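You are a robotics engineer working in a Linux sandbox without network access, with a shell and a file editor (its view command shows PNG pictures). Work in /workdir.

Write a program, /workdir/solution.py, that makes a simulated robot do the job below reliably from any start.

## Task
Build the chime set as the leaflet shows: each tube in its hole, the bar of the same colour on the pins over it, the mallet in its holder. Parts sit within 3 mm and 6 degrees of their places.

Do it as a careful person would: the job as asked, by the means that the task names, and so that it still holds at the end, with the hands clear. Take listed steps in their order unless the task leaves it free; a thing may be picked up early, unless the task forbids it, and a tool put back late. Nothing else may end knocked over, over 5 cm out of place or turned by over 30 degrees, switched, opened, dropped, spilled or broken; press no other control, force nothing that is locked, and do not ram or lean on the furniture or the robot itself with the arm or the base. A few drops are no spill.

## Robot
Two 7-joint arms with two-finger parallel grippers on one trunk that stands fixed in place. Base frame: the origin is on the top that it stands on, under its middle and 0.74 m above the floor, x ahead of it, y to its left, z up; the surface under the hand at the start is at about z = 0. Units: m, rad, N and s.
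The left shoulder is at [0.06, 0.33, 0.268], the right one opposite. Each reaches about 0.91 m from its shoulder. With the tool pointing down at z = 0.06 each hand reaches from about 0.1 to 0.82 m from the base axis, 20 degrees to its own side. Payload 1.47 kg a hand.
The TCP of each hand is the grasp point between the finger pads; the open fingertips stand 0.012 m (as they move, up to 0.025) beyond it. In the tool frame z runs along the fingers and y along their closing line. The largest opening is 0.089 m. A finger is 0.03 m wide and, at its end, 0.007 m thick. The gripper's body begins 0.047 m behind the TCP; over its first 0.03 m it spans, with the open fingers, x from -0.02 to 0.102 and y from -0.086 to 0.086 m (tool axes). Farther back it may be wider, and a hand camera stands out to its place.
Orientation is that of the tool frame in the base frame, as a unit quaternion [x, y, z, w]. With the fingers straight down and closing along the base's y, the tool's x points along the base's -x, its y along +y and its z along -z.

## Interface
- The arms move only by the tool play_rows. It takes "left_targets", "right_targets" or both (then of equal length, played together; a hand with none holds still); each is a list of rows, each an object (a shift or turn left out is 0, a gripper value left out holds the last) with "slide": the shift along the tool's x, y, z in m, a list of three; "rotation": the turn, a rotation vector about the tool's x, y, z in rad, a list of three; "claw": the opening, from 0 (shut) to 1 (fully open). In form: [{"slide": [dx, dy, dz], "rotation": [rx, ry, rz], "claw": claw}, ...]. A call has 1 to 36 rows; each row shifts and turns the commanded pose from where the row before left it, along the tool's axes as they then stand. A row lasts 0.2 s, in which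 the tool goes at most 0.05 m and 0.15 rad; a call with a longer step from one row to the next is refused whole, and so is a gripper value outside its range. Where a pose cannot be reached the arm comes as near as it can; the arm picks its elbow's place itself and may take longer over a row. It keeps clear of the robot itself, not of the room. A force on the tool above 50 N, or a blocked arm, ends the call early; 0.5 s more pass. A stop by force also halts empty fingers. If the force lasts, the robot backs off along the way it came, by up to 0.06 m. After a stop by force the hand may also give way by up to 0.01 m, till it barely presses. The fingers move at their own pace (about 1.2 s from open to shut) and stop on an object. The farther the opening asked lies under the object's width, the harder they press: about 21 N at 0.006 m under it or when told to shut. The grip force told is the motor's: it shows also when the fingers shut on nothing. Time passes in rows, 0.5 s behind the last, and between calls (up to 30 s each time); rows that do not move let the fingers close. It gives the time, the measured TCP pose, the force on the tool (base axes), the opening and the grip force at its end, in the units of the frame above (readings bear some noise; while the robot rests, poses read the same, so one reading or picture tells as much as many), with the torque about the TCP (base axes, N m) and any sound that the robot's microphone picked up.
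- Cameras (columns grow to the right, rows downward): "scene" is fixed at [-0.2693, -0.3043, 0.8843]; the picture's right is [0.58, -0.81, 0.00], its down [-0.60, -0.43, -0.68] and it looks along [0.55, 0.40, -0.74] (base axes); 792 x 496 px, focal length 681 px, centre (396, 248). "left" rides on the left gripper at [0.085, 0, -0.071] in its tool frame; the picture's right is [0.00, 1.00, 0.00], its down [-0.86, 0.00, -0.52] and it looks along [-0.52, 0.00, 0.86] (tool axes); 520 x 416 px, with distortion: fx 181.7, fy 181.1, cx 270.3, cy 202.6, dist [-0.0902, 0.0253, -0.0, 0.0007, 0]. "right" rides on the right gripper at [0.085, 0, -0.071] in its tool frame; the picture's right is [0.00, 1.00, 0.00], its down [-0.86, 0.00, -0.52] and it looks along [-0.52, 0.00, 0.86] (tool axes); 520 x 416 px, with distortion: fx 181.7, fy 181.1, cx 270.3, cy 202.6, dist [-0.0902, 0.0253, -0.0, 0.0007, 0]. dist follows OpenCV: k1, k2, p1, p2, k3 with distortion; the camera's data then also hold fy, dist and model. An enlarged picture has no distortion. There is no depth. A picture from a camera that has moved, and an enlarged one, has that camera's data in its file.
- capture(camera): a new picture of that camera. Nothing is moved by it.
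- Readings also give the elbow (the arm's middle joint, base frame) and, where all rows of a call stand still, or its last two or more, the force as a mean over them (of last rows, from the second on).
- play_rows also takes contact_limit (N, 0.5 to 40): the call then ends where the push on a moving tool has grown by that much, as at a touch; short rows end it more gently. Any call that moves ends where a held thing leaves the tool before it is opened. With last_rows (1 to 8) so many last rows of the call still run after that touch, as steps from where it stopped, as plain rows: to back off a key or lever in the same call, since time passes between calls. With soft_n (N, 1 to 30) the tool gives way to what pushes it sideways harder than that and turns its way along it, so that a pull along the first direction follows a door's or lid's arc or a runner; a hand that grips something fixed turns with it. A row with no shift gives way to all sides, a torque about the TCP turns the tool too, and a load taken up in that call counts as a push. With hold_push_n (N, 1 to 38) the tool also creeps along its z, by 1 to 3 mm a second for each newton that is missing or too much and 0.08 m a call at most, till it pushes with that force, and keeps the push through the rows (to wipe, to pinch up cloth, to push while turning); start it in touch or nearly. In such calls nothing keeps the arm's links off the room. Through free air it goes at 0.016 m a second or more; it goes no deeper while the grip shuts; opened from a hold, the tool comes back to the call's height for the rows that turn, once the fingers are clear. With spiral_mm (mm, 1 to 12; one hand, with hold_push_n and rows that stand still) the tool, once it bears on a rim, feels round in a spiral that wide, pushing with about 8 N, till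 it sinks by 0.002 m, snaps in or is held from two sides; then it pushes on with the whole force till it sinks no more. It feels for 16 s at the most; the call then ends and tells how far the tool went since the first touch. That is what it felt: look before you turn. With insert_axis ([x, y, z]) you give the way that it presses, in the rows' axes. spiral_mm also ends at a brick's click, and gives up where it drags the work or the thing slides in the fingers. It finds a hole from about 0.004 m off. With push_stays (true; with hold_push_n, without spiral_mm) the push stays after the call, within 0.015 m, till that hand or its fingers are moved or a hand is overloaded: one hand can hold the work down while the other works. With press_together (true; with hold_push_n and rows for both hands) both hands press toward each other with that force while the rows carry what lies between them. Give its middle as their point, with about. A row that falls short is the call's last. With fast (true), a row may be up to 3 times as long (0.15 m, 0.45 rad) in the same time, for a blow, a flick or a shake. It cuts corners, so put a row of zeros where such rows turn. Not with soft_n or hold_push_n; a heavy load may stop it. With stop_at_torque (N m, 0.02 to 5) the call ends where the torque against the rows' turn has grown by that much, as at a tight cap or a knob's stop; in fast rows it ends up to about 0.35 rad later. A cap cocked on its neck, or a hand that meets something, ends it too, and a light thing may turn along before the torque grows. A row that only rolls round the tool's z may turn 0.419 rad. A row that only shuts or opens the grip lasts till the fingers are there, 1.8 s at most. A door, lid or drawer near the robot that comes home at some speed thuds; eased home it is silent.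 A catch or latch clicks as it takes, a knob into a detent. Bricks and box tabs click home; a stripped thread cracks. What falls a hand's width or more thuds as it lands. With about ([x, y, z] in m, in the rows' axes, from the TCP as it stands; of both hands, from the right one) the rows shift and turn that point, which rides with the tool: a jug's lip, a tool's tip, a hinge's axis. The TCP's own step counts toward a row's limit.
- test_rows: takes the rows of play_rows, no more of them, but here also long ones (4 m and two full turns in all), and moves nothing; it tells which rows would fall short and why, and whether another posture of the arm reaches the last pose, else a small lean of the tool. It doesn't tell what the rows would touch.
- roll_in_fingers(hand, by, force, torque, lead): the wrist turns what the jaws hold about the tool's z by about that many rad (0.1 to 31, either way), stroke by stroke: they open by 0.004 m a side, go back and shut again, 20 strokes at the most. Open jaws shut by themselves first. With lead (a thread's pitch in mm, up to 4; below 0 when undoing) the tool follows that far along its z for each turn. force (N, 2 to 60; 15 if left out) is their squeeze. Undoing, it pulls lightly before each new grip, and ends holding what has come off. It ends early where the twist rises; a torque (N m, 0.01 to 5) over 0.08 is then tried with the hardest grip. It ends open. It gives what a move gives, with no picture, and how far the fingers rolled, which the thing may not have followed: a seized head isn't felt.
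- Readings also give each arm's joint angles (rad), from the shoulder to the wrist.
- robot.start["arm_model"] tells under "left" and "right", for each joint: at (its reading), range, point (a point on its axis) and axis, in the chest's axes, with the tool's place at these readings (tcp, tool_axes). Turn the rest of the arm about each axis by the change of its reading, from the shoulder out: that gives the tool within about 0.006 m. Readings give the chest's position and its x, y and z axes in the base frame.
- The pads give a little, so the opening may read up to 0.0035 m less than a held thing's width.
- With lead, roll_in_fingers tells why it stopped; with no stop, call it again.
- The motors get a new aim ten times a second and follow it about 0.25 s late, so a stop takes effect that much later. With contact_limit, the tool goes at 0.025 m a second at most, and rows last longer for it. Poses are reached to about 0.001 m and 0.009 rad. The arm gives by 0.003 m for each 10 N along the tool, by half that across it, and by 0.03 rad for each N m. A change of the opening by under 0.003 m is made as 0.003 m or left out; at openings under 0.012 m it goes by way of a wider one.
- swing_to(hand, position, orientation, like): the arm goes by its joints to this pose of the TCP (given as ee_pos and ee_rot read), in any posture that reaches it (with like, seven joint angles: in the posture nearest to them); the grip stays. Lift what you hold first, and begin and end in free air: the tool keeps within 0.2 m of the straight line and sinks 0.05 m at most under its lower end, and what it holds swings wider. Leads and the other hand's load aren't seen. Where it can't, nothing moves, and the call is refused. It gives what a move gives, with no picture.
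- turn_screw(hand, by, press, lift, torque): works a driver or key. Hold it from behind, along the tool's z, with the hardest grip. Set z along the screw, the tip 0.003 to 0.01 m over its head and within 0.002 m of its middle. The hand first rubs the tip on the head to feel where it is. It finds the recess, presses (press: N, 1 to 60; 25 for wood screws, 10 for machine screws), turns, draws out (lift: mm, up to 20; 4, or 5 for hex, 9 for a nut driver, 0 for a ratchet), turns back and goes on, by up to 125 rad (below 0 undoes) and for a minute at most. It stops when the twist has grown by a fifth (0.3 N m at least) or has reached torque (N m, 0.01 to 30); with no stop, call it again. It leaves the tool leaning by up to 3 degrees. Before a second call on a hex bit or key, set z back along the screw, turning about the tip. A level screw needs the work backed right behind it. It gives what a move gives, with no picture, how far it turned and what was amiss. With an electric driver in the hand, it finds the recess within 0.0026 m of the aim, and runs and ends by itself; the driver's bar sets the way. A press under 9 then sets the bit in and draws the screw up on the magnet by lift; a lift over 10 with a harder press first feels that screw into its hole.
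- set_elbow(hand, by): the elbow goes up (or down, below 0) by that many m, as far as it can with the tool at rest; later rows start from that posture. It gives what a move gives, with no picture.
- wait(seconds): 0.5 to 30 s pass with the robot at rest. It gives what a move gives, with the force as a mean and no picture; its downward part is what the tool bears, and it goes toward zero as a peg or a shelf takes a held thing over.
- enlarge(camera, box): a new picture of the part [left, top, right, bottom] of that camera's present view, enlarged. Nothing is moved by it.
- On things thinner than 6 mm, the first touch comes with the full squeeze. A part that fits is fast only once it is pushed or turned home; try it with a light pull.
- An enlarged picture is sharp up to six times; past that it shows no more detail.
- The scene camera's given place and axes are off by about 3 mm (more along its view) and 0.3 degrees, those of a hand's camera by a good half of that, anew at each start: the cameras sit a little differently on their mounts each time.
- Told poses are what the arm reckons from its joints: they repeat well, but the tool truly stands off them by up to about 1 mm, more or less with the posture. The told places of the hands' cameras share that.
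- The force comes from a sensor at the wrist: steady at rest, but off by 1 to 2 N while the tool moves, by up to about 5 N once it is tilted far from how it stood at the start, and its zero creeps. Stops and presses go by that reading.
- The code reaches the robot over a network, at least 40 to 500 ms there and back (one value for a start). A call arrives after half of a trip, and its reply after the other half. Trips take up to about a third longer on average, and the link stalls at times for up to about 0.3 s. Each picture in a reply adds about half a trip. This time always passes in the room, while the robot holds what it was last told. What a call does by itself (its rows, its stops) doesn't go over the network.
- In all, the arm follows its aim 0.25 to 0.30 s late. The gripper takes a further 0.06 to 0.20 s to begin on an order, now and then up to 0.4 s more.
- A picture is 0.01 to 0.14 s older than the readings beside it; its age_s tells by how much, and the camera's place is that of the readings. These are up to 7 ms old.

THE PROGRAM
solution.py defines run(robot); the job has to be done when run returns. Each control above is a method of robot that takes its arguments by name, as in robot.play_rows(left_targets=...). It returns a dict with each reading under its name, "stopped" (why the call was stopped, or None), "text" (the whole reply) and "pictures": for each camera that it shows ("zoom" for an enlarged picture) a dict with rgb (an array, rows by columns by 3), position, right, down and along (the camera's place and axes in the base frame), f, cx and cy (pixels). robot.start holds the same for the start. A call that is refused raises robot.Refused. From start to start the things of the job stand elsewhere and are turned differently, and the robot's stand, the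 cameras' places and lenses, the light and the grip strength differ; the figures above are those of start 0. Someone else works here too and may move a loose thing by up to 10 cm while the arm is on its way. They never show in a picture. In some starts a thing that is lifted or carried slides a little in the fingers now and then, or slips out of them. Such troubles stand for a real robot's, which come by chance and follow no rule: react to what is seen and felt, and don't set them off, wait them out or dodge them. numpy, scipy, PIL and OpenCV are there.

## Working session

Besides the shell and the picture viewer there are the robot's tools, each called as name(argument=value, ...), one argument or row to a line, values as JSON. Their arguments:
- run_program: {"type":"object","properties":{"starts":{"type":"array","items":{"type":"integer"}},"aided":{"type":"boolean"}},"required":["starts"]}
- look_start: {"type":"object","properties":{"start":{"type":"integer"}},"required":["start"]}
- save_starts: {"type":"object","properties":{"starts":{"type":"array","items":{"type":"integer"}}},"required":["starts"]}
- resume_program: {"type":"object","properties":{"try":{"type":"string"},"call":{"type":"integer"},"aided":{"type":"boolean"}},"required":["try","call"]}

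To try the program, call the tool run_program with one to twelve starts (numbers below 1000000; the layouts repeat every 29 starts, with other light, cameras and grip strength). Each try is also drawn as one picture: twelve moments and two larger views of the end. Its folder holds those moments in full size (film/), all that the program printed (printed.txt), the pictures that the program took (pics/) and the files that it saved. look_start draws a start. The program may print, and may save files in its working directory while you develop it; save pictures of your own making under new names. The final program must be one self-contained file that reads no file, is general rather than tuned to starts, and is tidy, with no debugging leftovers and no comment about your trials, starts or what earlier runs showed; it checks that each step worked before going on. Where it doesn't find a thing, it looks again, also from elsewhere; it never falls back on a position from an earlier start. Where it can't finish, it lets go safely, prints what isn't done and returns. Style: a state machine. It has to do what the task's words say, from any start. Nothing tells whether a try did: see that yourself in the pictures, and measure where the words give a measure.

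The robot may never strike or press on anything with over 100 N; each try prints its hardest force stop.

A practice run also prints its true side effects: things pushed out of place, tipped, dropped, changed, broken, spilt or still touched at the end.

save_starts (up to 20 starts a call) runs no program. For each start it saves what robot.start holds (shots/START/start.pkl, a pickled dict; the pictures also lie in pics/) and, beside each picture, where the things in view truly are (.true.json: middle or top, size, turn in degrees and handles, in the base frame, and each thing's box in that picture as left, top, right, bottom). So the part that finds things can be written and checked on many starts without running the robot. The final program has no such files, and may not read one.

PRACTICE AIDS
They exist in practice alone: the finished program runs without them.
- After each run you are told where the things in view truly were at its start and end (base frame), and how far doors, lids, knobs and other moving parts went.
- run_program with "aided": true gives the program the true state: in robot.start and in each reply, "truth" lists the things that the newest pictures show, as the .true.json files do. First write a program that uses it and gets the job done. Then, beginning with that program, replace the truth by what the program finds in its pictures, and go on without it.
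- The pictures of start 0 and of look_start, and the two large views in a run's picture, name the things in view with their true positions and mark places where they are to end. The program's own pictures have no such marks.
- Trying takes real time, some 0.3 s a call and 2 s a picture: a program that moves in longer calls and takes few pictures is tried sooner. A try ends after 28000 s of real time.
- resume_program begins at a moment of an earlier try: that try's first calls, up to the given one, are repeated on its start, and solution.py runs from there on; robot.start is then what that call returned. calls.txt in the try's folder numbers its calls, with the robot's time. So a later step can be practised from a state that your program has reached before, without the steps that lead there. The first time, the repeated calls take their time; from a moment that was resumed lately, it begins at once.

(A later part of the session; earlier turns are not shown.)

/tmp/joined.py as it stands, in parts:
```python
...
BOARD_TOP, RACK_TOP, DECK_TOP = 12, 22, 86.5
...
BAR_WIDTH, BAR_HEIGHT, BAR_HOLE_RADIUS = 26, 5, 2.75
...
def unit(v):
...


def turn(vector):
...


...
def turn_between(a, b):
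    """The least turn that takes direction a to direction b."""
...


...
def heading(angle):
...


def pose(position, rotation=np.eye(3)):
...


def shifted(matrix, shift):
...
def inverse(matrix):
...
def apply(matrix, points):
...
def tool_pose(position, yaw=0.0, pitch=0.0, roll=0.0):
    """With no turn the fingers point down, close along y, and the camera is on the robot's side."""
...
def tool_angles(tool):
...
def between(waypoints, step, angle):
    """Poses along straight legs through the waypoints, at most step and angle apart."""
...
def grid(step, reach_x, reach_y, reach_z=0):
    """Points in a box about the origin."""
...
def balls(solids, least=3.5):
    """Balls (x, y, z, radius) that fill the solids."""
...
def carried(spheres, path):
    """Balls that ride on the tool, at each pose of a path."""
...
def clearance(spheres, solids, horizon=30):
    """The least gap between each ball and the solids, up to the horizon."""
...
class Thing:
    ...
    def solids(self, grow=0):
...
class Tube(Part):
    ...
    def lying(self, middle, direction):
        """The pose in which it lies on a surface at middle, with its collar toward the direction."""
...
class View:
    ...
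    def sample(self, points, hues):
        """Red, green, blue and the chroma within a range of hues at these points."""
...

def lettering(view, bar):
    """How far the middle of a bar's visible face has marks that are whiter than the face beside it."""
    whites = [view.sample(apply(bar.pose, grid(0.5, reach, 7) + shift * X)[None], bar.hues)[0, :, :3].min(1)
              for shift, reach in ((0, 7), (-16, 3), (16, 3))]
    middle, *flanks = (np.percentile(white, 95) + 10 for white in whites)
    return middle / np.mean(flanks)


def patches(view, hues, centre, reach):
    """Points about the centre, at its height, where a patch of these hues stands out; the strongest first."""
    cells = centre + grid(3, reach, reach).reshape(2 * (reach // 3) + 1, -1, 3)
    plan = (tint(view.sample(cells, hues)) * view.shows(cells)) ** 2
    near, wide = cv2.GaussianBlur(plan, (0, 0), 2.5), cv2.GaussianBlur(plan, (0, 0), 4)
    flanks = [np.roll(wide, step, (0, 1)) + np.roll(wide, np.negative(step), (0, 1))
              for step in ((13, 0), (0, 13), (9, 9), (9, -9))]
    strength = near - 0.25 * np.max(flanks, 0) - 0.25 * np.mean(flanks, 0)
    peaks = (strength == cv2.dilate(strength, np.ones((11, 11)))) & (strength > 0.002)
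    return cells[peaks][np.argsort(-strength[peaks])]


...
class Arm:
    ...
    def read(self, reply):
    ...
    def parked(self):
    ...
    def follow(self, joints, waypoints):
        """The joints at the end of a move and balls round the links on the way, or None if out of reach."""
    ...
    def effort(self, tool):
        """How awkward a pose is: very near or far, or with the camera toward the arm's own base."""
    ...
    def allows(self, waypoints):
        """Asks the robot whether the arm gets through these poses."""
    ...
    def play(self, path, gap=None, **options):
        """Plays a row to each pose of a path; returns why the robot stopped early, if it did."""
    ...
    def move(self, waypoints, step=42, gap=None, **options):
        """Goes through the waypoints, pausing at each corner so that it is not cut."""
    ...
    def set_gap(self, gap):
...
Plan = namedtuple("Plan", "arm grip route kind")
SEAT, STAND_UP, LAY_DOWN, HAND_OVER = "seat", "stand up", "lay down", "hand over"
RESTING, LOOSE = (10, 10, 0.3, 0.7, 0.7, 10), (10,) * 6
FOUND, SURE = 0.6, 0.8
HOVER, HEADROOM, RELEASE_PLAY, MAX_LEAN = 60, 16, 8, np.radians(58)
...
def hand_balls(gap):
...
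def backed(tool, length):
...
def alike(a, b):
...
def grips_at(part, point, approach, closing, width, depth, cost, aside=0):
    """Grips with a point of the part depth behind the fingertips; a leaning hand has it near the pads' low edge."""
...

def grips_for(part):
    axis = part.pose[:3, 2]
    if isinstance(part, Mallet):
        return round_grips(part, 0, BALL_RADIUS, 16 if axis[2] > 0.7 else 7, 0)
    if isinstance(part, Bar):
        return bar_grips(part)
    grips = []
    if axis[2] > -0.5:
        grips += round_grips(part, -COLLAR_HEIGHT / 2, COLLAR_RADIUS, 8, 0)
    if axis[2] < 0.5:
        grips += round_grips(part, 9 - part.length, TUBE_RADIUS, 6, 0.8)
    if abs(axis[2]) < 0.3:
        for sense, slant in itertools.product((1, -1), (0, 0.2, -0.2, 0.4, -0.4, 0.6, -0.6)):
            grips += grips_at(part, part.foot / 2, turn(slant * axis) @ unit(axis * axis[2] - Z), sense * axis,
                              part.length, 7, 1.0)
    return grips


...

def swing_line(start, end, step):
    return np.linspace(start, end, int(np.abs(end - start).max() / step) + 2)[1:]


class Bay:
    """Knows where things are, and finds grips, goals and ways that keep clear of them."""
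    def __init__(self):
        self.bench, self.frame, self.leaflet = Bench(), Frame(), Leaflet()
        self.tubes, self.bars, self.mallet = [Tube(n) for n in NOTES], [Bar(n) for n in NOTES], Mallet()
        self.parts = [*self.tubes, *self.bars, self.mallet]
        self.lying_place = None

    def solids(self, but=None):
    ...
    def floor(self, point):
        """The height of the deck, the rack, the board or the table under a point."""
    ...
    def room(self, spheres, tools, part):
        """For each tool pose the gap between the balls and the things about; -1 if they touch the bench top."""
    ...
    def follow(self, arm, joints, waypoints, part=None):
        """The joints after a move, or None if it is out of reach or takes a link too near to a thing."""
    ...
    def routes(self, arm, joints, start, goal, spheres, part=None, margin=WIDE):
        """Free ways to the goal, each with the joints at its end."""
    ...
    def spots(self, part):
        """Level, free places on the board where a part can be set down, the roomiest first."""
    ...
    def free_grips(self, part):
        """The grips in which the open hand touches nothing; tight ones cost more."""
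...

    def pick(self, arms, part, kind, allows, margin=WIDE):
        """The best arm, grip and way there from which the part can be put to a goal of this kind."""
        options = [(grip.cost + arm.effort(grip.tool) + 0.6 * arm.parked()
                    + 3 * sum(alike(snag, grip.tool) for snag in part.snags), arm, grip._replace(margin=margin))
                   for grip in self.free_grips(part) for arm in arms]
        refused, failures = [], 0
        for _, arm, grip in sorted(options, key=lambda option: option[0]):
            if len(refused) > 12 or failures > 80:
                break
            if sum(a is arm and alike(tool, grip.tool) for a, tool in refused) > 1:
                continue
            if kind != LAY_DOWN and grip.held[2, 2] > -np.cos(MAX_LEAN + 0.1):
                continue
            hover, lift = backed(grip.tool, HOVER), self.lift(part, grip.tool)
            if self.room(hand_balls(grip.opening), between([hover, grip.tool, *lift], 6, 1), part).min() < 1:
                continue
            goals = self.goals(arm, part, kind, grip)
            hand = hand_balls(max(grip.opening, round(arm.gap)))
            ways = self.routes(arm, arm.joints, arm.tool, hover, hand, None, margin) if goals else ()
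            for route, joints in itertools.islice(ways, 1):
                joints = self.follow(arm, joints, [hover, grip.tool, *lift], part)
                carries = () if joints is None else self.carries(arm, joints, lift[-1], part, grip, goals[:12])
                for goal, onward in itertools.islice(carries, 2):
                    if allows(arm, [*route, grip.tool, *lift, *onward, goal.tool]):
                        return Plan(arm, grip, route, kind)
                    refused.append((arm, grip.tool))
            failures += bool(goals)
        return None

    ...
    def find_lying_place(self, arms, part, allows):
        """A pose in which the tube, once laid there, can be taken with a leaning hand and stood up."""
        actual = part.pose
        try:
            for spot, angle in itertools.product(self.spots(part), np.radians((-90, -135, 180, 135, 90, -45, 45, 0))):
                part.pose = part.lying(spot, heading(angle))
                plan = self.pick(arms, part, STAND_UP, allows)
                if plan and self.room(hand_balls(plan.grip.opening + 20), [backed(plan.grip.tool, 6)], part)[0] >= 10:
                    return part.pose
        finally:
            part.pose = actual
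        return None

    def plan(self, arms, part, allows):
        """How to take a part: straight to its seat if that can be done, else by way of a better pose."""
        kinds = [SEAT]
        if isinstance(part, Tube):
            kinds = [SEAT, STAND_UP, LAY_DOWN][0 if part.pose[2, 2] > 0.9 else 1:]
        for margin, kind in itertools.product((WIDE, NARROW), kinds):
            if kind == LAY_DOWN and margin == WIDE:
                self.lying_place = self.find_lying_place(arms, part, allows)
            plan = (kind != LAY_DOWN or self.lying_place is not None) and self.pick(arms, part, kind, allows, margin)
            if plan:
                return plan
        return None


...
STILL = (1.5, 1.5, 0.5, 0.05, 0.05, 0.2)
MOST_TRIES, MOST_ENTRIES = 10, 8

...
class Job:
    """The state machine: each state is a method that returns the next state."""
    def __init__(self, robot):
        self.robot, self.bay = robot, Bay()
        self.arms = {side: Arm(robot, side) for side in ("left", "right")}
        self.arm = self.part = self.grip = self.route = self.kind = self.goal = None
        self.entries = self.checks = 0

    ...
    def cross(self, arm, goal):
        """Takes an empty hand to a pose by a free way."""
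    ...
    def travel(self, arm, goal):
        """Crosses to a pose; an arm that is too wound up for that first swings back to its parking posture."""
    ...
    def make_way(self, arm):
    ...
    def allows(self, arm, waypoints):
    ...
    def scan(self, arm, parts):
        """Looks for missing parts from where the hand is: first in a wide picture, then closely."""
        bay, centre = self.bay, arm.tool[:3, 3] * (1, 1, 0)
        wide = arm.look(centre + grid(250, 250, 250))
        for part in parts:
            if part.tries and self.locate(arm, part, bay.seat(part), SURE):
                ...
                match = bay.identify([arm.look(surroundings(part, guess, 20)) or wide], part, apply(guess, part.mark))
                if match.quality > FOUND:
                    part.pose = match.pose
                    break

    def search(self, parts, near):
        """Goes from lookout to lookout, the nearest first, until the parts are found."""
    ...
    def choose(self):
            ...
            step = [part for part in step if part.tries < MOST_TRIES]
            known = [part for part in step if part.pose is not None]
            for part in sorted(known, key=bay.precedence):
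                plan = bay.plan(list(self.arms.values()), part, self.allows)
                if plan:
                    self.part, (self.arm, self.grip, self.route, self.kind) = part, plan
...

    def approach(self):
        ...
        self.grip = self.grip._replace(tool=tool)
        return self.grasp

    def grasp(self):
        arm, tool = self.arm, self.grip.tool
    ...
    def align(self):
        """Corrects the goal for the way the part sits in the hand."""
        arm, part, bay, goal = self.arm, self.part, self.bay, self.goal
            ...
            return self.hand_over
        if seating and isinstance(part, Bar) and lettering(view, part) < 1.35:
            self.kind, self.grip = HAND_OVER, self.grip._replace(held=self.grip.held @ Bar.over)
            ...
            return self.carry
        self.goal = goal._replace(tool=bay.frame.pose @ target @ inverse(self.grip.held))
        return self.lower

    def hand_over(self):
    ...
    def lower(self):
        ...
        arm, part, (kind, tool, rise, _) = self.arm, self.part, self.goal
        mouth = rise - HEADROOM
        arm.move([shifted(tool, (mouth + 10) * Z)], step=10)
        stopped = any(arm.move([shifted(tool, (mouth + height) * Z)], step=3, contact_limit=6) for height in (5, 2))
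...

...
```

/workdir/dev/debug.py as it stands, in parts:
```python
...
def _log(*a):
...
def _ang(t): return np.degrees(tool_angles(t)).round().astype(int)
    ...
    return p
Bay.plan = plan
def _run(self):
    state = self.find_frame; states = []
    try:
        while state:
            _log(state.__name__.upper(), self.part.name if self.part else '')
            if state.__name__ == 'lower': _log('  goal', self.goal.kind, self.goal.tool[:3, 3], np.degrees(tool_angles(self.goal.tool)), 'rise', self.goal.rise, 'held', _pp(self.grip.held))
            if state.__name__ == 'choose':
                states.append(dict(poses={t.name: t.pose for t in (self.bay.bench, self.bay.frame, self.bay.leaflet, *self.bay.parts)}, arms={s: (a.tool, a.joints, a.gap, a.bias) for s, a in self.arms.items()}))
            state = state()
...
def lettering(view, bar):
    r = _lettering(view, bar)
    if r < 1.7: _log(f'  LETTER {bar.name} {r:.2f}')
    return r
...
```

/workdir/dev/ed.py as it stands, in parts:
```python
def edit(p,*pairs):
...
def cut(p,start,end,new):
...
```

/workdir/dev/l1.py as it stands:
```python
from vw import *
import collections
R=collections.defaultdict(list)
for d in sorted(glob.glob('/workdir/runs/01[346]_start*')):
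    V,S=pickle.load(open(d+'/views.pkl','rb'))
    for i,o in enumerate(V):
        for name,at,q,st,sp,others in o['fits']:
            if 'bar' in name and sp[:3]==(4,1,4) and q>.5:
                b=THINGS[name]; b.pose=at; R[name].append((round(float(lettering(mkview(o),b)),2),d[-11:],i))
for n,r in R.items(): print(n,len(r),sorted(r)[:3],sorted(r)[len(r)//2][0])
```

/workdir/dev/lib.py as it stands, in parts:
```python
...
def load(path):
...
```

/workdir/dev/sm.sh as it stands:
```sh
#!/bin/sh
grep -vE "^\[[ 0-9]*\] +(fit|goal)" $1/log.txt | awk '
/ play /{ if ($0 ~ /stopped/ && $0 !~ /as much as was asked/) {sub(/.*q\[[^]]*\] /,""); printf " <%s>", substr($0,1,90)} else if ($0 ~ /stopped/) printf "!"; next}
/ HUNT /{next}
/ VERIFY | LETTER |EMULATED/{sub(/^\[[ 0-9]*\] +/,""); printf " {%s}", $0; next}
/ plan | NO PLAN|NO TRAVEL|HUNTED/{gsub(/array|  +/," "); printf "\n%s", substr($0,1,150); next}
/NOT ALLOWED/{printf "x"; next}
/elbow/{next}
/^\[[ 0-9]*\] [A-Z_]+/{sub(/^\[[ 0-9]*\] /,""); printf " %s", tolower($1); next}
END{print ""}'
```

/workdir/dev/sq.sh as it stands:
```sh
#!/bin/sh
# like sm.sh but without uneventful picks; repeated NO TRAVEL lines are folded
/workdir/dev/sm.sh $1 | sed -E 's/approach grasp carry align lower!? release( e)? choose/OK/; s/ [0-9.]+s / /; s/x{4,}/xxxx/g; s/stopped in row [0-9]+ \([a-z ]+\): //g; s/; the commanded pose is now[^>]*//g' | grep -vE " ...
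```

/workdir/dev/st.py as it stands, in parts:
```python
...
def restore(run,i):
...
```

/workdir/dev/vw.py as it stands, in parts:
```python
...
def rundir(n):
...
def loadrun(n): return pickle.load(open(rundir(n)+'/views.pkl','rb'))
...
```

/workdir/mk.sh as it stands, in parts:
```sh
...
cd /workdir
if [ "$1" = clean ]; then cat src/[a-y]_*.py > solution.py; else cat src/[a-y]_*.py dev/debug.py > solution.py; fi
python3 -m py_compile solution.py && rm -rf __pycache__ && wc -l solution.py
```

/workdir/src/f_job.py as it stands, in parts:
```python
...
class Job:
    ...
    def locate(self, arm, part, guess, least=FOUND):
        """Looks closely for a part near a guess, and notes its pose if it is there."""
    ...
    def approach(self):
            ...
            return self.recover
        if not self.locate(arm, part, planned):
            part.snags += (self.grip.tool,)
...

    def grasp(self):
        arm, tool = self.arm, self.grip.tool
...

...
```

```bash
cd /workdir; grep -B3 "LETTER" runs/018_start22/log.txt runs/018_start8/log.txt runs/018_start12/log.txt | grep "fit v" | cut -c1-110; awk '/plan mallet.*47.4/{f=1} f' runs/018_start12/log.txt | grep -v elbow | cut -c1-215 | sed -n 8,34p
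```

```text
runs/018_start22/log.txt-[ 384  440]     fit v60 red bar q0.96 n89 [283.7 203.7 137.6] z[-0.  -0.9 57.3] yaw-1
runs/018_start22/log.txt-[ 384  440]     fit v60 frame q0.95 n80 [284.  137.1  86.6] z[ 0.  -0.  57.3] yaw0.2 
runs/018_start8/log.txt-[ 443  497]     fit v70 orange bar q0.84 n86 [285.3 211.1 136.9] z[-0.1 -2.5 57.2] yaw
runs/018_start8/log.txt-[ 443  497]     fit v70 frame q0.96 n87 [285.  188.4  86.9] z[ 0.  -0.  57.3] yaw0.2 d
runs/018_start12/log.txt-[1992 1483]     fit v197 red bar q0.96 n83 [285.4 206.9 137.2] z[-0.1  0.1 57.3] yaw0
runs/018_start12/log.txt-[1992 1483]     fit v197 frame q0.97 n93 [286.  138.2  86.5] z[ 0.  -0.  57.3] yaw0.2
[2318 1778]     play right n6 6 -> [ 335.8 -195.7   49.8] [-89.8  27.1  -0. ] gap36.0 F[1.2 0.6 0.1] q[ 1.4 -1.2 -1.7  2.8 -1.3  0.8 -0.6] 
[2319 1779]     play right n1 6 -> [ 336.7 -194.7   47.8] [-89.8  27.1  -0. ] gap36.0 F[1.2 0.7 0.1] q[ 1.4 -1.2 -1.7  2.8 -1.3  0.8 -0.6] 
[2320 1781]     play right n1  -> [ 338.4 -194.8   47.9] [-89.5  27.    0.3] gap24.0 F[ 5.4  2.4 -0.1] q[ 1.5 -1.2 -1.7  2.8 -1.3  0.8 -0.6] 
[2322 1782]     play right n4  -> [ 330.3 -203.7   81.3] [-89.8  27.7  -0.3] gap24.0 F[-1.8  8.8  0.3] q[ 1.3 -1.3 -1.5  2.8 -1.1  0.9 -0.7] 
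[2322 1782] CARRY mallet
[2326 1788]     play right n25  -> [318.3 -34.5 272.4] [  0.6 -60.1  -1. ] gap24.0 F[2.2 1.6 1.1] q[ 2.  -0.6 -0.6  2.6 -1.4  1.4 -1.1] 
[2326 1788] ALIGN mallet
[2327 1789]     play right n1  -> [313.1 -32.6 273.2] [  0.5 -60.   -0.1] gap24.0 F[2.1 1.6 0.8] q[ 2.  -0.6 -0.6  2.6 -1.4  1.4 -1.1] 
[2327 1789]     fit v250 mallet q0.93 n87 [340.7 -31.6 272.8] z[ 2.3  1.  57.2] yaw-0.8 d[4.2 0.9 1.6]
[2327 1789]     fit v250 frame q0.24 n15 [285.7 138.3  86.3] z[ 0.  -0.  57.3] yaw0.2 d[-0.2 -0.2 -0. ]
[2327 1789] LOWER mallet
[2327 1789]   goal seat [308.7 -11.8 220.6] [ -0.4 -62.3   1.9] rise 50 held [-13.5   0.8  24.1] z[-50.7   0.9 -26.6] yaw-177.6
[2329 1790]     play right n3  -> [309.1 -11.8 264.3] [ -0.6 -62.    2.1] gap24.0 F[1.8 1.7 1.1] q[ 2.  -0.5 -0.6  2.6 -1.4  1.4 -1. ] 
[2329 1791]     play right n2 6 -> [308.9 -12.2 259.4] [ -0.6 -62.5   2.1] gap24.0 F[2.  1.7 1.1] q[ 2.  -0.5 -0.6  2.6 -1.4  1.4 -1. ] 
[2330 1792]     play right n1 6 -> [308.9 -11.8 256.6] [ -0.7 -62.5   2. ] gap24.0 F[2.  1.9 0.9] q[ 2.  -0.5 -0.6  2.6 -1.4  1.4 -1. ] 
[2331 1794]     play right n18 7 -> [308.2 -11.1 256. ] [ -0.5 -62.    1.9] gap24.0 F[2.2 1.6 1.9] q[ 2.  -0.5 -0.6  2.6 -1.4  1.4 -1. ] stopped in row 5 (right hand): the force on the tool changed by as much as was
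[2332 1795]     play right n2  -> [308.4 -11.9 270.7] [ -0.6 -62.    2.1] gap24.0 F[2.1 1.8 1. ] q[ 2.  -0.5 -0.6  2.6 -1.4  1.4 -1. ] 
[2332 1795] ALIGN mallet
[2333 1796]     play right n2  -> [308.8 -33.6 269.6] [ -0.  -62.5   2. ] gap24.0 F[2.2 2.1 1. ] q[ 2.  -0.6 -0.5  2.7 -1.4  1.4 -1. ] 
[2334 1796]     fit v251 mallet q0.92 n88 [336.7 -32.1 270.7] z[-0.3  0.4 57.3] yaw0.1 d[ 0.3 -0.2  0.2]
[2334 1796]     fit v251 frame q0.23 n13 [285.5 138.6  86.3] z[ 0.  -0.  57.3] yaw0.2 d[-0.3  0.  -0. ]
[2334 1796] LOWER mallet
[2334 1796]   goal seat [308.4 -11.8 220.4] [ -0.7 -62.2   2.8] rise 50 held [-13.8   0.6  24.3] z[-50.7   1.3 -26.7] yaw-176.4
[2335 1798]     play right n3  -> [308.4 -12.2 264.5] [ -0.2 -62.5   2.2] gap24.0 F[2.2 1.7 1.1] q[ 2.  -0.5 -0.6  2.6 -1.4  1.4 -1. ] 
[2335 1799]     play right n2 6 -> [308.6 -12.3 259.3] [ -0.8 -61.9   2.9] gap24.0 F[2.2 2.  1.1] q[ 2.  -0.5 -0.6  2.6 -1.4  1.4 -1. ] 
[2336 1800]     play right n1 6 -> [308.4 -12.  256.7] [ -1.2 -62.4   3.3] gap24.0 F[2.3 1.8 1. ] q[ 2.  -0.5 -0.6  2.6 -1.4  1.4 -0.9] 
[2337 1801]     play right n18 7 -> [308.4 -10.9 255.5] [ -0.5 -62.5   3. ] gap24.0 F[2.4 1.9 2. ] q[ 2.  -0.5 -0.6  2.6 -1.4  1.4 -0.9] stopped in row 5 (right hand): the force on the tool changed by as much as was
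```

```bash
cd /workdir/dev; python3 vw.py 18.12 250 251 ; cp ../view/m1.png /tmp/a.png; python3 vw.py 18.22 60 ; cp ../view/m1.png /tmp/b.png; python3 vw.py 18.8 70; python3 -c "
import cv2,numpy as np
a,b,c=[cv2.imread(p) for p in('/tmp/a.png','/tmp/b.png','/workdir/view/m1.png')]
print(a.shape,b.shape); r=np.hstack([b,c]); w=min(a.shape[1],r.shape[1]); cv2.imwrite('/workdir/view/m2.png',np.vstack([a[:,:w],r[:,:w]]))"
```

```text
(417, 1040, 3) (417, 520, 3)
```

View /workdir/view/m2.png

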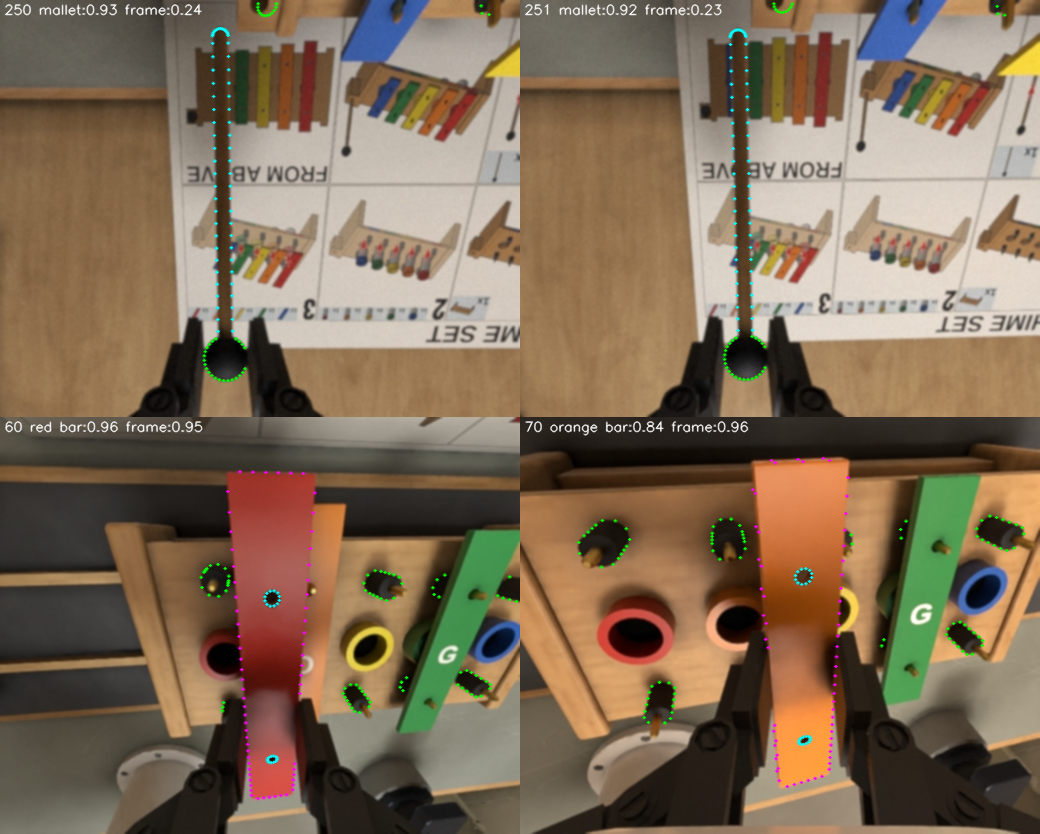

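```bash
cd /workdir; cat > /tmp/e4.py <<'E'
import sys; sys.path.insert(0,'/workdir/dev')
from ed import *
cut('src/c_vision.py','def lettering(','def patches(','''def lettering(view, bar):
    """How much the middle of a bar's visible face has thin strokes that are whiter than the face round them."""
    white = view.sample(apply(bar.pose, grid(0.5, 12, 10)).reshape(49, 41, 3), bar.hues)[..., :3].min(-1)
    ground = ndimage.grey_opening(white, 11)
    return np.percentile(((white - ground) / (ground + 10))[8:-8, 6:-6], 95)


''')
edit('src/e_planner.py',
('''SEAT, STAND_UP, LAY_DOWN, HAND_OVER = "seat", "stand up", "lay down", "hand over"''','''SEAT, STAND_UP, LAY_DOWN, HAND_OVER, DRAW = "seat", "stand up", "lay down", "hand over", "draw"'''),
('FOUND, SURE = 0.6, 0.8','FOUND, CONFIRMED, SURE = 0.6, 0.7, 0.8'),
('self.lying_place = None\n','self.lying_place = self.stroke = None\n'),
('''def grips_for(''','''def presses(bar):
    """Holds with the shut fingertips on the face of a bar, toward its higher edge."""
    along = unit(bar.pose[:3, 0] * (1, 1, 0))
    across, grips = np.cross(Z, along), []
    for offset, quarter, slant, roll in itertools.product(
            (0, 25, -25), range(4), (0, 0.3, -0.3), (0, 0.2, -0.2, 0.4, -0.4)):
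        leaning = turn(roll * along) @ turn(slant * across)
        point = (offset, np.clip(40 * bar.pose[2, 1], -9, 9), 0)
        grips += grips_at(bar, point, leaning @ -Z, leaning @ turn(quarter * np.pi / 2 * Z) @ across,
                          0, -2, abs(offset) / 25)[:1]
    return [grip._replace(opening=0) for grip in grips]


def grips_for('''),
('''    def plan(self''','''    def strokes(self, arms, bar, allows):
        """Free shifts of a bar, across or along itself, after which it can be gripped."""
        actual, others = bar.pose, self.solids(bar)
        for length, axis, sense in itertools.product((22, 36), (1, 0), (1, -1)):
            stroke = sense * length * unit(actual[:3, axis] * (1, 1, 0))
            drawn = shifted(actual, stroke)
            gaps = clearance(carried(balls(bar.body), between([actual, drawn], 5, 1)), others).min(1)
            if self.floor(drawn[:3, 3]) == RACK_TOP and drawn[2, 3] < RACK_TOP + BAR_HEIGHT:
                drawn = pose((*drawn[:2, 3], RACK_TOP + BAR_HEIGHT), turn_between(drawn[:3, 2], Z) @ drawn[:3, :3])
            with supposed(bar, drawn):
                helps = gaps.min() > min(gaps[0], 0) - 1.5 and self.pick(arms, bar, SEAT, allows)
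            if helps:
                yield stroke

    def plan_draw(self, arms, bar, allows):
        """How to draw a bar that cannot be gripped where it lies to a place where it can."""
        options = sorted(itertools.product(arms, presses(bar)), key=lambda option: self.price(*option, bar))
        for self.stroke in self.strokes(arms, bar, allows):
            for arm, grip in options:
                end = shifted(grip.tool, self.stroke)
                way = [backed(grip.tool, HOVER), grip.tool, end, backed(end, HOVER)]
                if self.room(hand_balls(0), between(way, 6, 1), bar).min() > 2:
                    for route, joints in itertools.islice(self.routes(arm, arm.joints, arm.tool, way[0], hand_balls(44)), 1):
                        if self.follow(arm, joints, way, bar) is not None and allows(arm, route + way):
                            return Plan(arm, grip, route, DRAW)
        return None

    def plan(self'''),
('''    def pick(self''','''    def price(self, arm, grip, part):
        snags = sum(alike(snag, grip.tool) for snag in part.snags)
        return grip.cost + arm.effort(grip.tool) + 0.6 * arm.parked() + 3 * snags

    def pick(self'''),
('''def swing_line(''','''@contextlib.contextmanager
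def supposed(part, at):
    """Puts a part at another pose in thought."""
    actual, part.pose = part.pose, at
    yield
    part.pose = actual


def swing_line('''))
cut('src/e_planner.py','''        options = [(grip.cost + arm.effort''','''        refused, failures''','''        options = [(arm, grip._replace(margin=margin)) for grip in self.free_grips(part) for arm in arms]
''')
edit('src/e_planner.py',('for _, arm, grip in sorted(options, key=lambda option: option[0]):','for arm, grip in sorted(options, key=lambda option: self.price(*option, part)):'))
cut('src/e_planner.py','''        actual = part.pose
        try:''','''    def strokes(''','''        for spot, angle in itertools.product(self.spots(part), np.radians((-90, -135, 180, 135, 90, -45, 45, 0))):
            place = part.lying(spot, heading(angle))
            with supposed(part, place):
                plan = self.pick(arms, part, STAND_UP, allows)
            if plan and self.room(hand_balls(plan.grip.opening + 20), [backed(plan.grip.tool, 6)], part)[0] >= 10:
                return place
        return None

''')
edit('src/f_job.py',('lettering(view, part) < 1.35','lettering(view, part) < 0.25'),
('''                if match.quality > FOUND:
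                    part.pose = match.pose
                    return bay.disturbed''','''                if match.quality > CONFIRMED:
                    part.pose = match.pose
                    return bay.disturbed'''),
('MOST_TRIES, MOST_ENTRIES = 10, 8','MOST_TRIES, MOST_ENTRIES = 12, 22'),
('''            known = [part for part in step if part.pose is not None]
            for part in sorted(known, key=bay.precedence):
                plan = bay.plan(list(self.arms.values()), part, self.allows)
''','''            known = sorted((part for part in step if part.pose is not None), key=bay.precedence)
            ways = [(bay.plan, part) for part in known] + [(bay.plan_draw, part) for part in known if part in bars]
            for planner, part in ways:
                plan = planner(list(self.arms.values()), part, self.allows)
'''),
('''        return self.grasp

''','''        return self.draw if self.kind == DRAW else self.grasp

    def draw(self):
        """Presses the shut fingertips lightly on a bar and draws it along."""
        arm, tool = self.arm, self.grip.tool
        self.part.snags += (tool,)
        arm.move([backed(tool, 8)], step=10)
        if arm.move([backed(tool, -8)], step=1, contact_limit=3):
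            arm.move([shifted(arm.aim, self.bay.stroke)], step=2, hold_push_n=4)
        arm.move([backed(arm.tool, HOVER)], step=10)
        return self.recover

'''),
('''        """Corrects the goal for the way the part sits in the hand."""''','''        """Corrects the goal for the way the part sits in the hand; after two misses it aims round in a spiral."""'''),
('''        self.goal = goal._replace(tool=bay.frame.pose @ target @ inverse(self.grip.held))
''','''        self.goal = goal._replace(tool=bay.frame.pose @ target @ inverse(self.grip.held))
        self.probe = 0.75 * np.sqrt(max(self.entries - 2, 0)) * heading(2.4 * self.entries)
'''),
('''        mouth = rise - HEADROOM
''','''        tool, mouth = shifted(tool, self.probe), rise - HEADROOM
'''),
('self.kind = self.goal = None','self.kind = self.goal = self.probe = None'))
edit('dev/debug.py',('if r < 1.7','if r < .6'),('''                states.append(dict(''','''                _log('  state', len(states)); states.append(dict('''),
('''Bay.plan = plan
''','''Bay.plan = plan
_pd = Bay.plan_draw
def plan_draw(self, arms, part, allows):
    t = _time.time(); p = _pd(self, arms, part, allows)
    _log(f'  plan {part.name} {p.arm.side} DRAW {self.stroke} at{p.grip.tool[:3,3]} {_ang(p.grip.tool)} c{p.grip.cost:.1f} {_time.time()-t:.1f}s' if p else f'  NO PLAN to draw {part.name}'); return p
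Bay.plan_draw = plan_draw
'''),('state = self.find_frame; states','state = getattr(self, "first", self.find_frame); states'))
E
python3 /tmp/e4.py; cd dev; sed -i 's/01\[346\]_start/01[3468]_start/; s/sorted(r)\[:3\]/sorted(r)[:4]/' l1.py; python3 l1.py | cut -c1-200
cat > rs.py <<'E'
"""rs.py RUN STATE_TIME [extra dev files]: builds solution.py to resume at the first CHOOSE at or after that robot time"""
from vw import *
import base64,re,zlib
run,t=sys.argv[1],float(sys.argv[2]); d=rundir(run); V,S=loadrun(run)
times=[float(re.match(r'\[ *\d+ +(\d+)\]',l)[1]) for l in open(d+'/log.txt') if '] CHOOSE' in l]
i=next(k for k,x in enumerate(times) if x>=t); s=S[i]
calls=[l for l in open(d+'/calls.txt')]
k=int(run.split('.')[1])%29; st=pickle.load(open(f'/workdir/shots/{k}/start.pkl','rb'))
lens={side:{a:b for a,b in st['pictures'][side].items() if a!='rgb'} for side in('left','right')}
def plain(o):
    if isinstance(o,dict): return {a:plain(b) for a,b in o.items()}
    if isinstance(o,(list,tuple,np.ndarray)): return [plain(x) for x in o]
    return o.item() if isinstance(o,np.generic) else o
data=plain(dict(arm_model=st['arm_model'],lens=lens,poses=s['poses'],bias={a:v[3] for a,v in s['arms'].items()}))
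code=f'''

_D = {data!r}
def run(robot):
    class Proxy:
        start = dict(robot.wait(seconds=0.5), arm_model=_D['arm_model'], pictures={{s: robot.capture(camera=s)['pictures'][s] for s in ('left', 'right')}})
        def __getattr__(self, n): return getattr(robot, n)
    job = Job(Proxy()); bay = job.bay
    for t in (bay.bench, bay.frame, bay.leaflet, *bay.parts): t.pose = None if _D['poses'][t.name] is None else np.array(_D['poses'][t.name])
    for s, a in job.arms.items(): a.bias = np.array(_D['bias'][s])
    job.first = job.choose; job.run()
'''
open('/workdir/solution.py','w').write(open('/tmp/joined.py').read()+open('/workdir/dev/debug.py').read()+''.join(open(f).read() for f in sys.argv[3:])+code)
print('state',i,'time',times[i]); print(''.join(l[:90]+'\n' for l in calls if (m:=re.search(r'([\d.]+) s',l)) and abs(float(m[1])-times[i])<.8))
E
head -3 ../runs/018_start22/calls.txt | cut -c1-150; python3 rs.py 18.22 711
```

```text
green bar 40 [(0.86, '018_start22', 43), (0.91, '/013_start1', 41), (0.92, '/013_start1', 42), (0.93, '018_start22', 44)] 1.07
orange bar 40 [(0.02, '/018_start8', 70), (0.07, '/018_start8', 71), (1.16, '016_start27', 53), (1.17, '/014_start0', 48)] 1.23
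red bar 42 [(0.05, '018_start22', 61), (0.06, '018_start22', 60), (0.89, '/018_start8', 98), (0.98, '014_start13', 58)] 1.14
blue bar 39 [(0.7, '014_start13', 66), (0.73, '014_start13', 67), (0.82, '/013_start3', 54), (0.86, '/013_start3', 53)] 1.01
yellow bar 42 [(0.91, '/013_start1', 57), (0.91, '/013_start1', 58), (0.91, '018_start12', 205), (0.92, '/018_start8', 94)] 1.02
1 1.5 s play_rows
2 2.6 s play_rows
3 3.6 s play_rows
state 14 time 711.0
439 711.4 s play_rows

440 711.6 s enlarge
```

```bash
cd /workdir; sed -i 's/lettering(view, part) < 0.25/lettering(view, part) < 0.3/' src/f_job.py; cd dev; cat > p4.py <<'E'
from st import *
for run,i in (('18.22',14),('18.8',-3)):
    bay,arms,V,S=restore(run,i); t=time.time(); bar=bay.bars[4]; A=list(arms.values())
    print(apply(inverse(bay.bench.pose),bar.pose[:3,3]),list(bay.strokes(A,bar,lambda a,w:True)))
    p=bay.plan_draw(A,bar,lambda a,w:True)
    print(p and (p.arm.side,p.grip.tool[:3,3],np.degrees(tool_angles(p.grip.tool)),bay.stroke),time.time()-t)
E
python3 p4.py;  python3 rs.py 18.8 809;  python3 rs.py 18.22 711
```

```text
[  2.59 153.21  22.2 ] [array([-0.13, 36.  ,  0.  ])]
('left', array([286.76, 297.85,  52.85]), array([90.18, -0.  ,  0.  ]), array([-0.13, 36.  ,  0.  ])) 11.106069564819336
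[   1.53 -115.42   96.81] [array([-36. ,  -0.1,  -0. ]), array([36. ,  0.1,  0. ])]
('left', array([310.36,  81.06, 128.05]), array([-179.84,   -0.  ,    0.  ]), array([-36. ,  -0.1,  -0. ])) 4.413808822631836
state 17 time 809.0
459 809.4 s play_rows

460 809.7 s enlarge


state 14 time 711.0
439 711.4 s play_rows

440 711.6 s enlarge
```

resume_program(
  try="018_start22",
  call=440,
  aided=true,
)

```text
start 22: the program ran to its end; ended at 1544 s after 431 calls; force stops 0; side effects: none; picture: runs/019_start22/film.png
truly, at the start (base frame, m): resonator tube middle [0.229, -0.108, 0.05], turned 8.0 degrees; chime bar middle [0.285, 0.407, 0.025], turned -90.0 degrees; resonator tube middle [0.335, -0.07, 0.045], turned -90.0 degrees; chime bar middle [0.285, 0.319, 0.025], turned -90.0 degrees; resonator tube middle [0.25, -0.263, 0.041], turned -4.0 degrees; chime bar middle [0.285, 0.495, 0.025], turned -90.0 degrees; resonator tube middle [0.299, -0.134, 0.036], turned 87.0 degrees; chime bar middle [0.285, 0.363, 0.025], turned -90.0 degrees; resonator tube middle [0.409, -0.116, 0.014], turned 138.0 degrees; chime bar middle [0.285, 0.451, 0.025], turned -90.0 degrees; chime mallet middle [0.34, -0.22, 0.101], turned -90.0 degrees; sliding door middle [0.54, 0.119, 0.301], slid to 0.97 (shut 0.0, open 0.97); chime set leaflet middle [0.456, 0.13, 0.149], turned -90.0 degrees; chime frame middle [0.285, 0.127, 0.064], turned -90.0 degrees; chime work board middle [0.285, 0.13, 0.026], turned -90.0 degrees
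truly, at the end (base frame, m): resonator tube middle [0.285, 0.227, 0.061], turned -19.0 degrees; chime bar middle [0.285, 0.228, 0.107], turned 90.0 degrees; resonator tube middle [0.285, 0.184, 0.065], turned -135.0 degrees; chime bar middle [0.284, 0.183, 0.107], turned -90.0 degrees; resonator tube middle [0.286, 0.138, 0.069], turned 15.0 degrees; chime bar middle [0.285, 0.138, 0.107], turned -91.0 degrees; resonator tube middle [0.286, 0.093, 0.074], turned 56.0 degrees; chime bar middle [0.285, 0.093, 0.107], turned -90.0 degrees; resonator tube middle [0.285, 0.048, 0.077], turned 180.0 degrees; chime mallet middle [0.336, -0.011, 0.146], turned -105.0 degrees; chime frame middle [0.285, 0.127, 0.064], turned -90.0 degrees; sliding door middle [0.54, 0.119, 0.301], slid to 0.97 (shut 0.0, open 0.97); chime set leaflet middle [0.456, 0.13, 0.149], turned -90.0 degrees
truly, parts that move: sliding door slides from 0 (shut) to 970 (open) mm: 970 at the start, 970 to 970 on the way, 970 at the end
Not in place: blue bar.
```

```bash
cd /workdir; dev/sq.sh runs/019_start22 | cut -c1-250 | head -12; grep -A12 -m2 "\] DRAW" runs/019_start22/log.txt | grep -v fit | cut -c1-200 | head -12
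```

```text
 choose
[ 498 713] NO PLAN blue bar [286.8 289.8 22.2] z[ 0. -26.1 51. ] yaw-179.8 2.2s
[ 507 713] plan blue bar left DRAW [-0.1 36. 0. ] at[286.8 297.9 52.9] [90 0 0] c0.0 approach recover {VERIFY v5 n4 blue bar q0.93 1}
[ 582 782] HUNTED blue bar [ 2.6 153.1 22.4] z[ -0.1 -26.7 50.7] yaw-179.9 [( ([ 1.2, 0.1, -0.2]), 28)] [] choose
[ 584 782] NO PLAN blue bar [286.8 289.7 22.4] z[ -0. -26.7 50.7] yaw-179.7 2.0s
[ 590 782] plan blue bar left DRAW [-0.2 36. 0. ] at[286.8 297.7 53.1] [-90 0 0] c0.0 approach draw! recover {VERIFY v14 n4 blue bar q0.76 1}
[ 646 847] HUNTED blue bar [ 3.1 155.7 22.7] z[ -0. -31.7 47.7] yaw179.9 [( ([0.7, 0.3, 0.3]), 33)] [] choose
[ 648 847] NO PLAN blue bar [287.3 292.3 22.7] z[ 0.1 -31.7 47.7] yaw-179.9 2.2s
[ 650 847] plan blue bar left DRAW [-0. 22. 0.] at[287.3 307.3 53.4] [-90 -23 0] c0.8 approach draw! recover {VERIFY v23 n4 blue bar q0.98 1}
[ 703 907] HUNTED blue bar [ 3.4 150.6 21.7] z[ -0. -23.7 52.2] yaw-179.9 [( ([1.4, 0.7, 0.6]), 25)] [] choose
[ 705 907] NO PLAN blue bar [287.6 287.2 21.7] z[ 0. -23.7 52.2] yaw-179.8 1.7s
[ 711 907] plan blue bar left DRAW [-0.2 36. 0. ] at[287.5 302.9 51.1] [90 23 0] c0.8 approach draw! recover {VERIFY v32 n4 blue bar q0.91 1}
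[ 595  799] DRAW blue bar
[ 597  802]     play left n6  -> [286.8 297.1  61.7] [-89.7   0.3   0.3] gap0.0 F[0.  0.2 0.3] q[-0.1 -0.6  0.3  3.1  0.3  0.6  1.5] 
[ 600  805]     play left n17 3 -> [287.6 296.8  51.7] [-89.6   0.3   0.3] gap0.0 F[-0.4  0.2  0.8] q[-0.1 -0.5  0.4  3.1  0.3  0.6  1.5] stopped in row 13 (left hand): the force on the tool changed b
[ 605  809]     play left n18  -> [286.6 333.3  46.7] [-89.6   0.3   0.3] gap0.0 F[-0.2  0.2  0. ] q[-0.2 -0.5  0.3  3.1  0.2  0.5  1.4] 
[ 607  812]     play left n6  -> [287.  332.8 107.1] [-89.7   0.2   0.4] gap0.0 F[-0.5  0.1  0.2] q[-0.2 -0.8  0.2  3.   0.2  0.9  1.4] 
[ 607  812] RECOVER blue bar
[ 608  813]     play left n1  -> [286.5 332.9 106.7] [-89.7   0.3   0.3] gap30.0 F[-0.4  0.3  0.3] q[-0.2 -0.8  0.2  3.   0.2  0.9  1.4] 
[ 608  813]   HUNT blue bar [287.  332.8 107.1]
[ 609  817]     play left n8  -> [235.7 382.1 300.1] [-89.7   0.   -0.2] gap30.0 F[-0.3  0.2  0. ] q[-0.3 -1.1  0.   2.6  0.   1.6  1.3] 
[ 613  821]     play left n16  -> [274.  442.8 299.5] [-179.7    0.    -0.2] gap30.0 F[-0.3  0.3  0.1] q[ 0.2 -1.  -0.4  2.5 -0.4  1.6 -0. ] 
[ 615  824]     play left n8  -> [273.6 221.8 300.3] [-179.5   -0.1   -0.3] gap30.0 F[-0.7  0.2  0.2] q[ 0.4 -0.8  0.1  2.5  0.   1.5  0.4] 
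[ 618  829]     play left n16  -> [235.1 282.7 300.2] [90.   0.3  0. ] gap30.0 F[-0.3  0.1 -0.1] q[ 0.8 -1.2 -0.3  2.6 -0.3  1.7 -0.9] 
```

```bash
cd /workdir/dev; cat > x3.py <<'E'

def _exp(self):
    arm, bay = self.arms['left'], self.bay; bar = bay.bars[4]; self.make_way(arm)
    def where():
        T = [t for t in self.robot.capture(camera='left').get('truth') or [] if 'bar' in t['name'] and t['centre'][2] < .05]
        return [(t['centre'], t['tilt']) for t in T]
    c = bar.pose[:3, 3]
    for name, yaw, roll, aim, stroke, push in (('across4', -90, 0, (0, 10, 0), (0, 3, 0), 4), ('along8', -90, 0, (0, 8, 0), (3, 0, 0), 8)):
        tool = tool_pose(c * (1, 1, 0) + aim + (0, 0, 27 + 24.6), np.radians(yaw))
        self.travel(arm, backed(tool, 50)); arm.set_gap(0); arm.move([backed(tool, 6)], step=10)
        arm.move([backed(tool, -6)], step=1, contact_limit=3); print(name, 'touch', arm.tool[:3, 3], arm.force, where())
        r = self.robot.play_rows(left_targets=[{}] * 5, hold_push_n=push, push_stays=True); arm.aim = None; arm.read(r); print(' pressed', arm.tool[:3, 3], arm.force, where())
        cv2.imwrite(f'{name}.png', self.robot.capture(camera='left')['pictures']['left']['rgb'][:, :, ::-1])
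        for k in range(4):
            arm.move([shifted(arm.aim, stroke)], step=1, hold_push_n=push, push_stays=True); print(' ', arm.tool[:3, 3], arm.force, where())
        arm.move([backed(arm.tool, 50)], step=10); w = where(); print(' after', w)
        if w: c = 1000 * np.array(w[0][0]) + (-1, -1, 0)
Job.choose = _exp
E
python3 rs.py 18.22 711 x3.py
```

```text
state 14 time 711.0
439 711.4 s play_rows

440 711.6 s enlarge
```

resume_program(
  try="018_start22",
  call=440,
  aided=true,
)

```text
start 22: the program ran to its end; ended at 757 s after 41 calls; force stops 0; side effects: none; picture: runs/020_start22/film.png
truly, at the start (base frame, m): resonator tube middle [0.229, -0.108, 0.05], turned 8.0 degrees; chime bar middle [0.285, 0.407, 0.025], turned -90.0 degrees; resonator tube middle [0.335, -0.07, 0.045], turned -90.0 degrees; chime bar middle [0.285, 0.319, 0.025], turned -90.0 degrees; resonator tube middle [0.25, -0.263, 0.041], turned -4.0 degrees; chime bar middle [0.285, 0.495, 0.025], turned -90.0 degrees; resonator tube middle [0.299, -0.134, 0.036], turned 87.0 degrees; chime bar middle [0.285, 0.363, 0.025], turned -90.0 degrees; resonator tube middle [0.409, -0.116, 0.014], turned 138.0 degrees; chime bar middle [0.285, 0.451, 0.025], turned -90.0 degrees; chime mallet middle [0.34, -0.22, 0.101], turned -90.0 degrees; sliding door middle [0.54, 0.119, 0.301], slid to 0.97 (shut 0.0, open 0.97); chime set leaflet middle [0.456, 0.13, 0.149], turned -90.0 degrees; chime frame middle [0.285, 0.127, 0.064], turned -90.0 degrees; chime work board middle [0.285, 0.13, 0.026], turned -90.0 degrees
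truly, at the end (base frame, m): resonator tube middle [0.285, 0.227, 0.061], turned -19.0 degrees; chime bar middle [0.286, 0.227, 0.107], turned 90.0 degrees; resonator tube middle [0.285, 0.183, 0.065], turned -135.0 degrees; chime bar middle [0.284, 0.183, 0.107], turned -90.0 degrees; resonator tube middle [0.286, 0.138, 0.069], turned 15.0 degrees; chime bar middle [0.286, 0.138, 0.107], turned -91.0 degrees; resonator tube middle [0.286, 0.093, 0.074], turned 56.0 degrees; chime bar middle [0.285, 0.093, 0.107], turned -90.0 degrees; resonator tube middle [0.285, 0.047, 0.077], turned 180.0 degrees; chime bar middle [0.291, 0.289, 0.02], turned -90.0 degrees; chime mallet middle [0.34, -0.22, 0.101], turned -90.0 degrees; chime frame middle [0.285, 0.127, 0.064], turned -90.0 degrees; chime work board middle [0.285, 0.13, 0.026], turned -90.0 degrees; chime set leaflet middle [0.456, 0.13, 0.149], turned -90.0 degrees; sliding door middle [0.54, 0.119, 0.301], slid to 0.97 (shut 0.0, open 0.97)
truly, parts that move: sliding door slides from 0 (shut) to 970 (open) mm: 970 at the start, 970 to 970 on the way, 970 at the end
across4 touch [287.3 299.4  51.7] [-0.6 -0.2  0.8] [([0.288, 0.29, 0.02], 25)]
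 pressed [287.5 299.9  51.4] [-1.5  0.2  3.3] [([0.289, 0.289, 0.02], 21)]
  [287.5 301.6  51.6] [-0.6 -2.7  5. ] [([0.289, 0.289, 0.021], 18)]
  [287.  306.2  51. ] [-0.3 -0.8  2.8] [([0.289, 0.29, 0.024], 0)]
  [287.3 308.4  51.2] [ 0. -1.  3.] [([0.289, 0.292, 0.024], 0)]
  [287.  311.4  50.8] [-0.2 -1.5  3.4] [([0.288, 0.295, 0.024], 0)]
 after [([0.288, 0.295, 0.022], 36)]
along8 touch [288.3 302.1  51.5] [-0.4  0.1  0.6] [([0.288, 0.289, 0.02], 25)]
 pressed [289.  302.1  51.2] [-1.6  1.4  7.6] [([0.289, 0.289, 0.02], 24)]
  [289.5 301.9  51.3] [-6.6  0.6 10.9] [([0.289, 0.289, 0.02], 24)]
  [293.4 301.9  51.4] [-4.4 -0.2  7. ] [([0.29, 0.289, 0.02], 24)]
  [296.3 301.7  51.2] [-4.1 -0.2  7.2] [([0.291, 0.289, 0.02], 24)]
  [298.9 302.   51.1] [-4.4 -1.5  7.3] [([0.291, 0.289, 0.02], 24)]
 after [([0.291, 0.289, 0.02], 24)]
```

```bash
cd /workdir; cat > /tmp/e5.py <<'E'
import sys; sys.path.insert(0,'/workdir/dev')
from ed import *
cut('src/e_planner.py','def presses(','def grips_for(','''def touches(bar, stroke):
    """Poses from which the shut fingertips can shift a bar: behind its end, or else on its face, by the high edge."""
    way, grips = unit(stroke), []
    ahead = way @ bar.pose[:3, 0]
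    spots = [(-ahead * (bar.length / 2 + 18), 0)] if abs(ahead) > 0.7 else [(0, 0), (25, 1), (-25, 1)]
    for (x, cost), sense, slant, roll in itertools.product(spots, (1, -1), (0, 0.2, -0.2), (0, 0.2, -0.2, 0.4, -0.4)):
        leaning = turn(roll * way) @ turn(slant * np.cross(Z, way))
        point = (x, np.clip(40 * bar.pose[2, 1], -8, 8), 0)
        grips += grips_at(bar, point, leaning @ -Z, sense * leaning @ np.cross(Z, way), 0, 3.5, cost)[:1]
    return grips


''')
edit('src/e_planner.py',('''        options = sorted(itertools.product(arms, presses(bar)), key=lambda option: self.price(*option, bar))
        for self.stroke in self.strokes(arms, bar, allows):
            for arm, grip in options:
''','''        for self.stroke in self.strokes(arms, bar, allows):
            options = itertools.product(arms, touches(bar, self.stroke))
            for arm, grip in sorted(options, key=lambda option: self.price(*option, bar)):
'''),('between(way, 6, 1), bar).min() > 2','between(way, 6, 1), bar).min() > 1'),
('return Plan(arm, grip, route, DRAW)','return Plan(arm, grip._replace(opening=0), route, DRAW)'))
cut('src/f_job.py','''        """Presses the shut''','''    def grasp(''','''        """Shifts a bar with the shut fingertips: by pushing its end, or by pressing lightly on its face."""
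        arm, tool, stroke = self.arm, self.grip.tool, self.bay.stroke
        self.part.snags += (tool,)
        arm.move([backed(tool, 14)], step=10)
        if arm.move([tool], step=1, contact_limit=3):
            arm.play([arm.aim] * 5, hold_push_n=4, push_stays=True)
            arm.move([shifted(arm.aim, stroke)], step=1, hold_push_n=4)
        else:
            arm.move([shifted(tool, stroke)], step=3, contact_limit=8)
        arm.move([backed(arm.tool, HOVER)], step=10)
        return self.recover

''')
edit('src/f_job.py',('return self.draw if self.kind == DRAW else self.grasp','return self.grasp'),
('''        if not self.locate(arm, part, planned):''','''        if self.kind == DRAW:
            return self.draw
        if not self.locate(arm, part, planned):'''))
E
python3 /tmp/e5.py; cd dev; python3 p4.py; python3 rs.py 18.22 711
```

```text
[  2.59 153.21  22.2 ] [array([-0.13, 36.  ,  0.  ])]
('left', array([286.76, 296.96,  46.9 ]), array([-89.79,  -0.  ,   0.  ]), array([-0.13, 36.  ,  0.  ])) 11.992825984954834
[   1.53 -115.42   96.81] [array([-36. ,  -0.1,  -0. ]), array([36. ,  0.1,  0. ])]
('left', array([364.36,  80.35, 122.19]), array([ 0.16, -0.  ,  0.  ]), array([-36. ,  -0.1,  -0. ])) 4.83768892288208
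state 14 time 711.0
439 711.4 s play_rows

440 711.6 s enlarge
```

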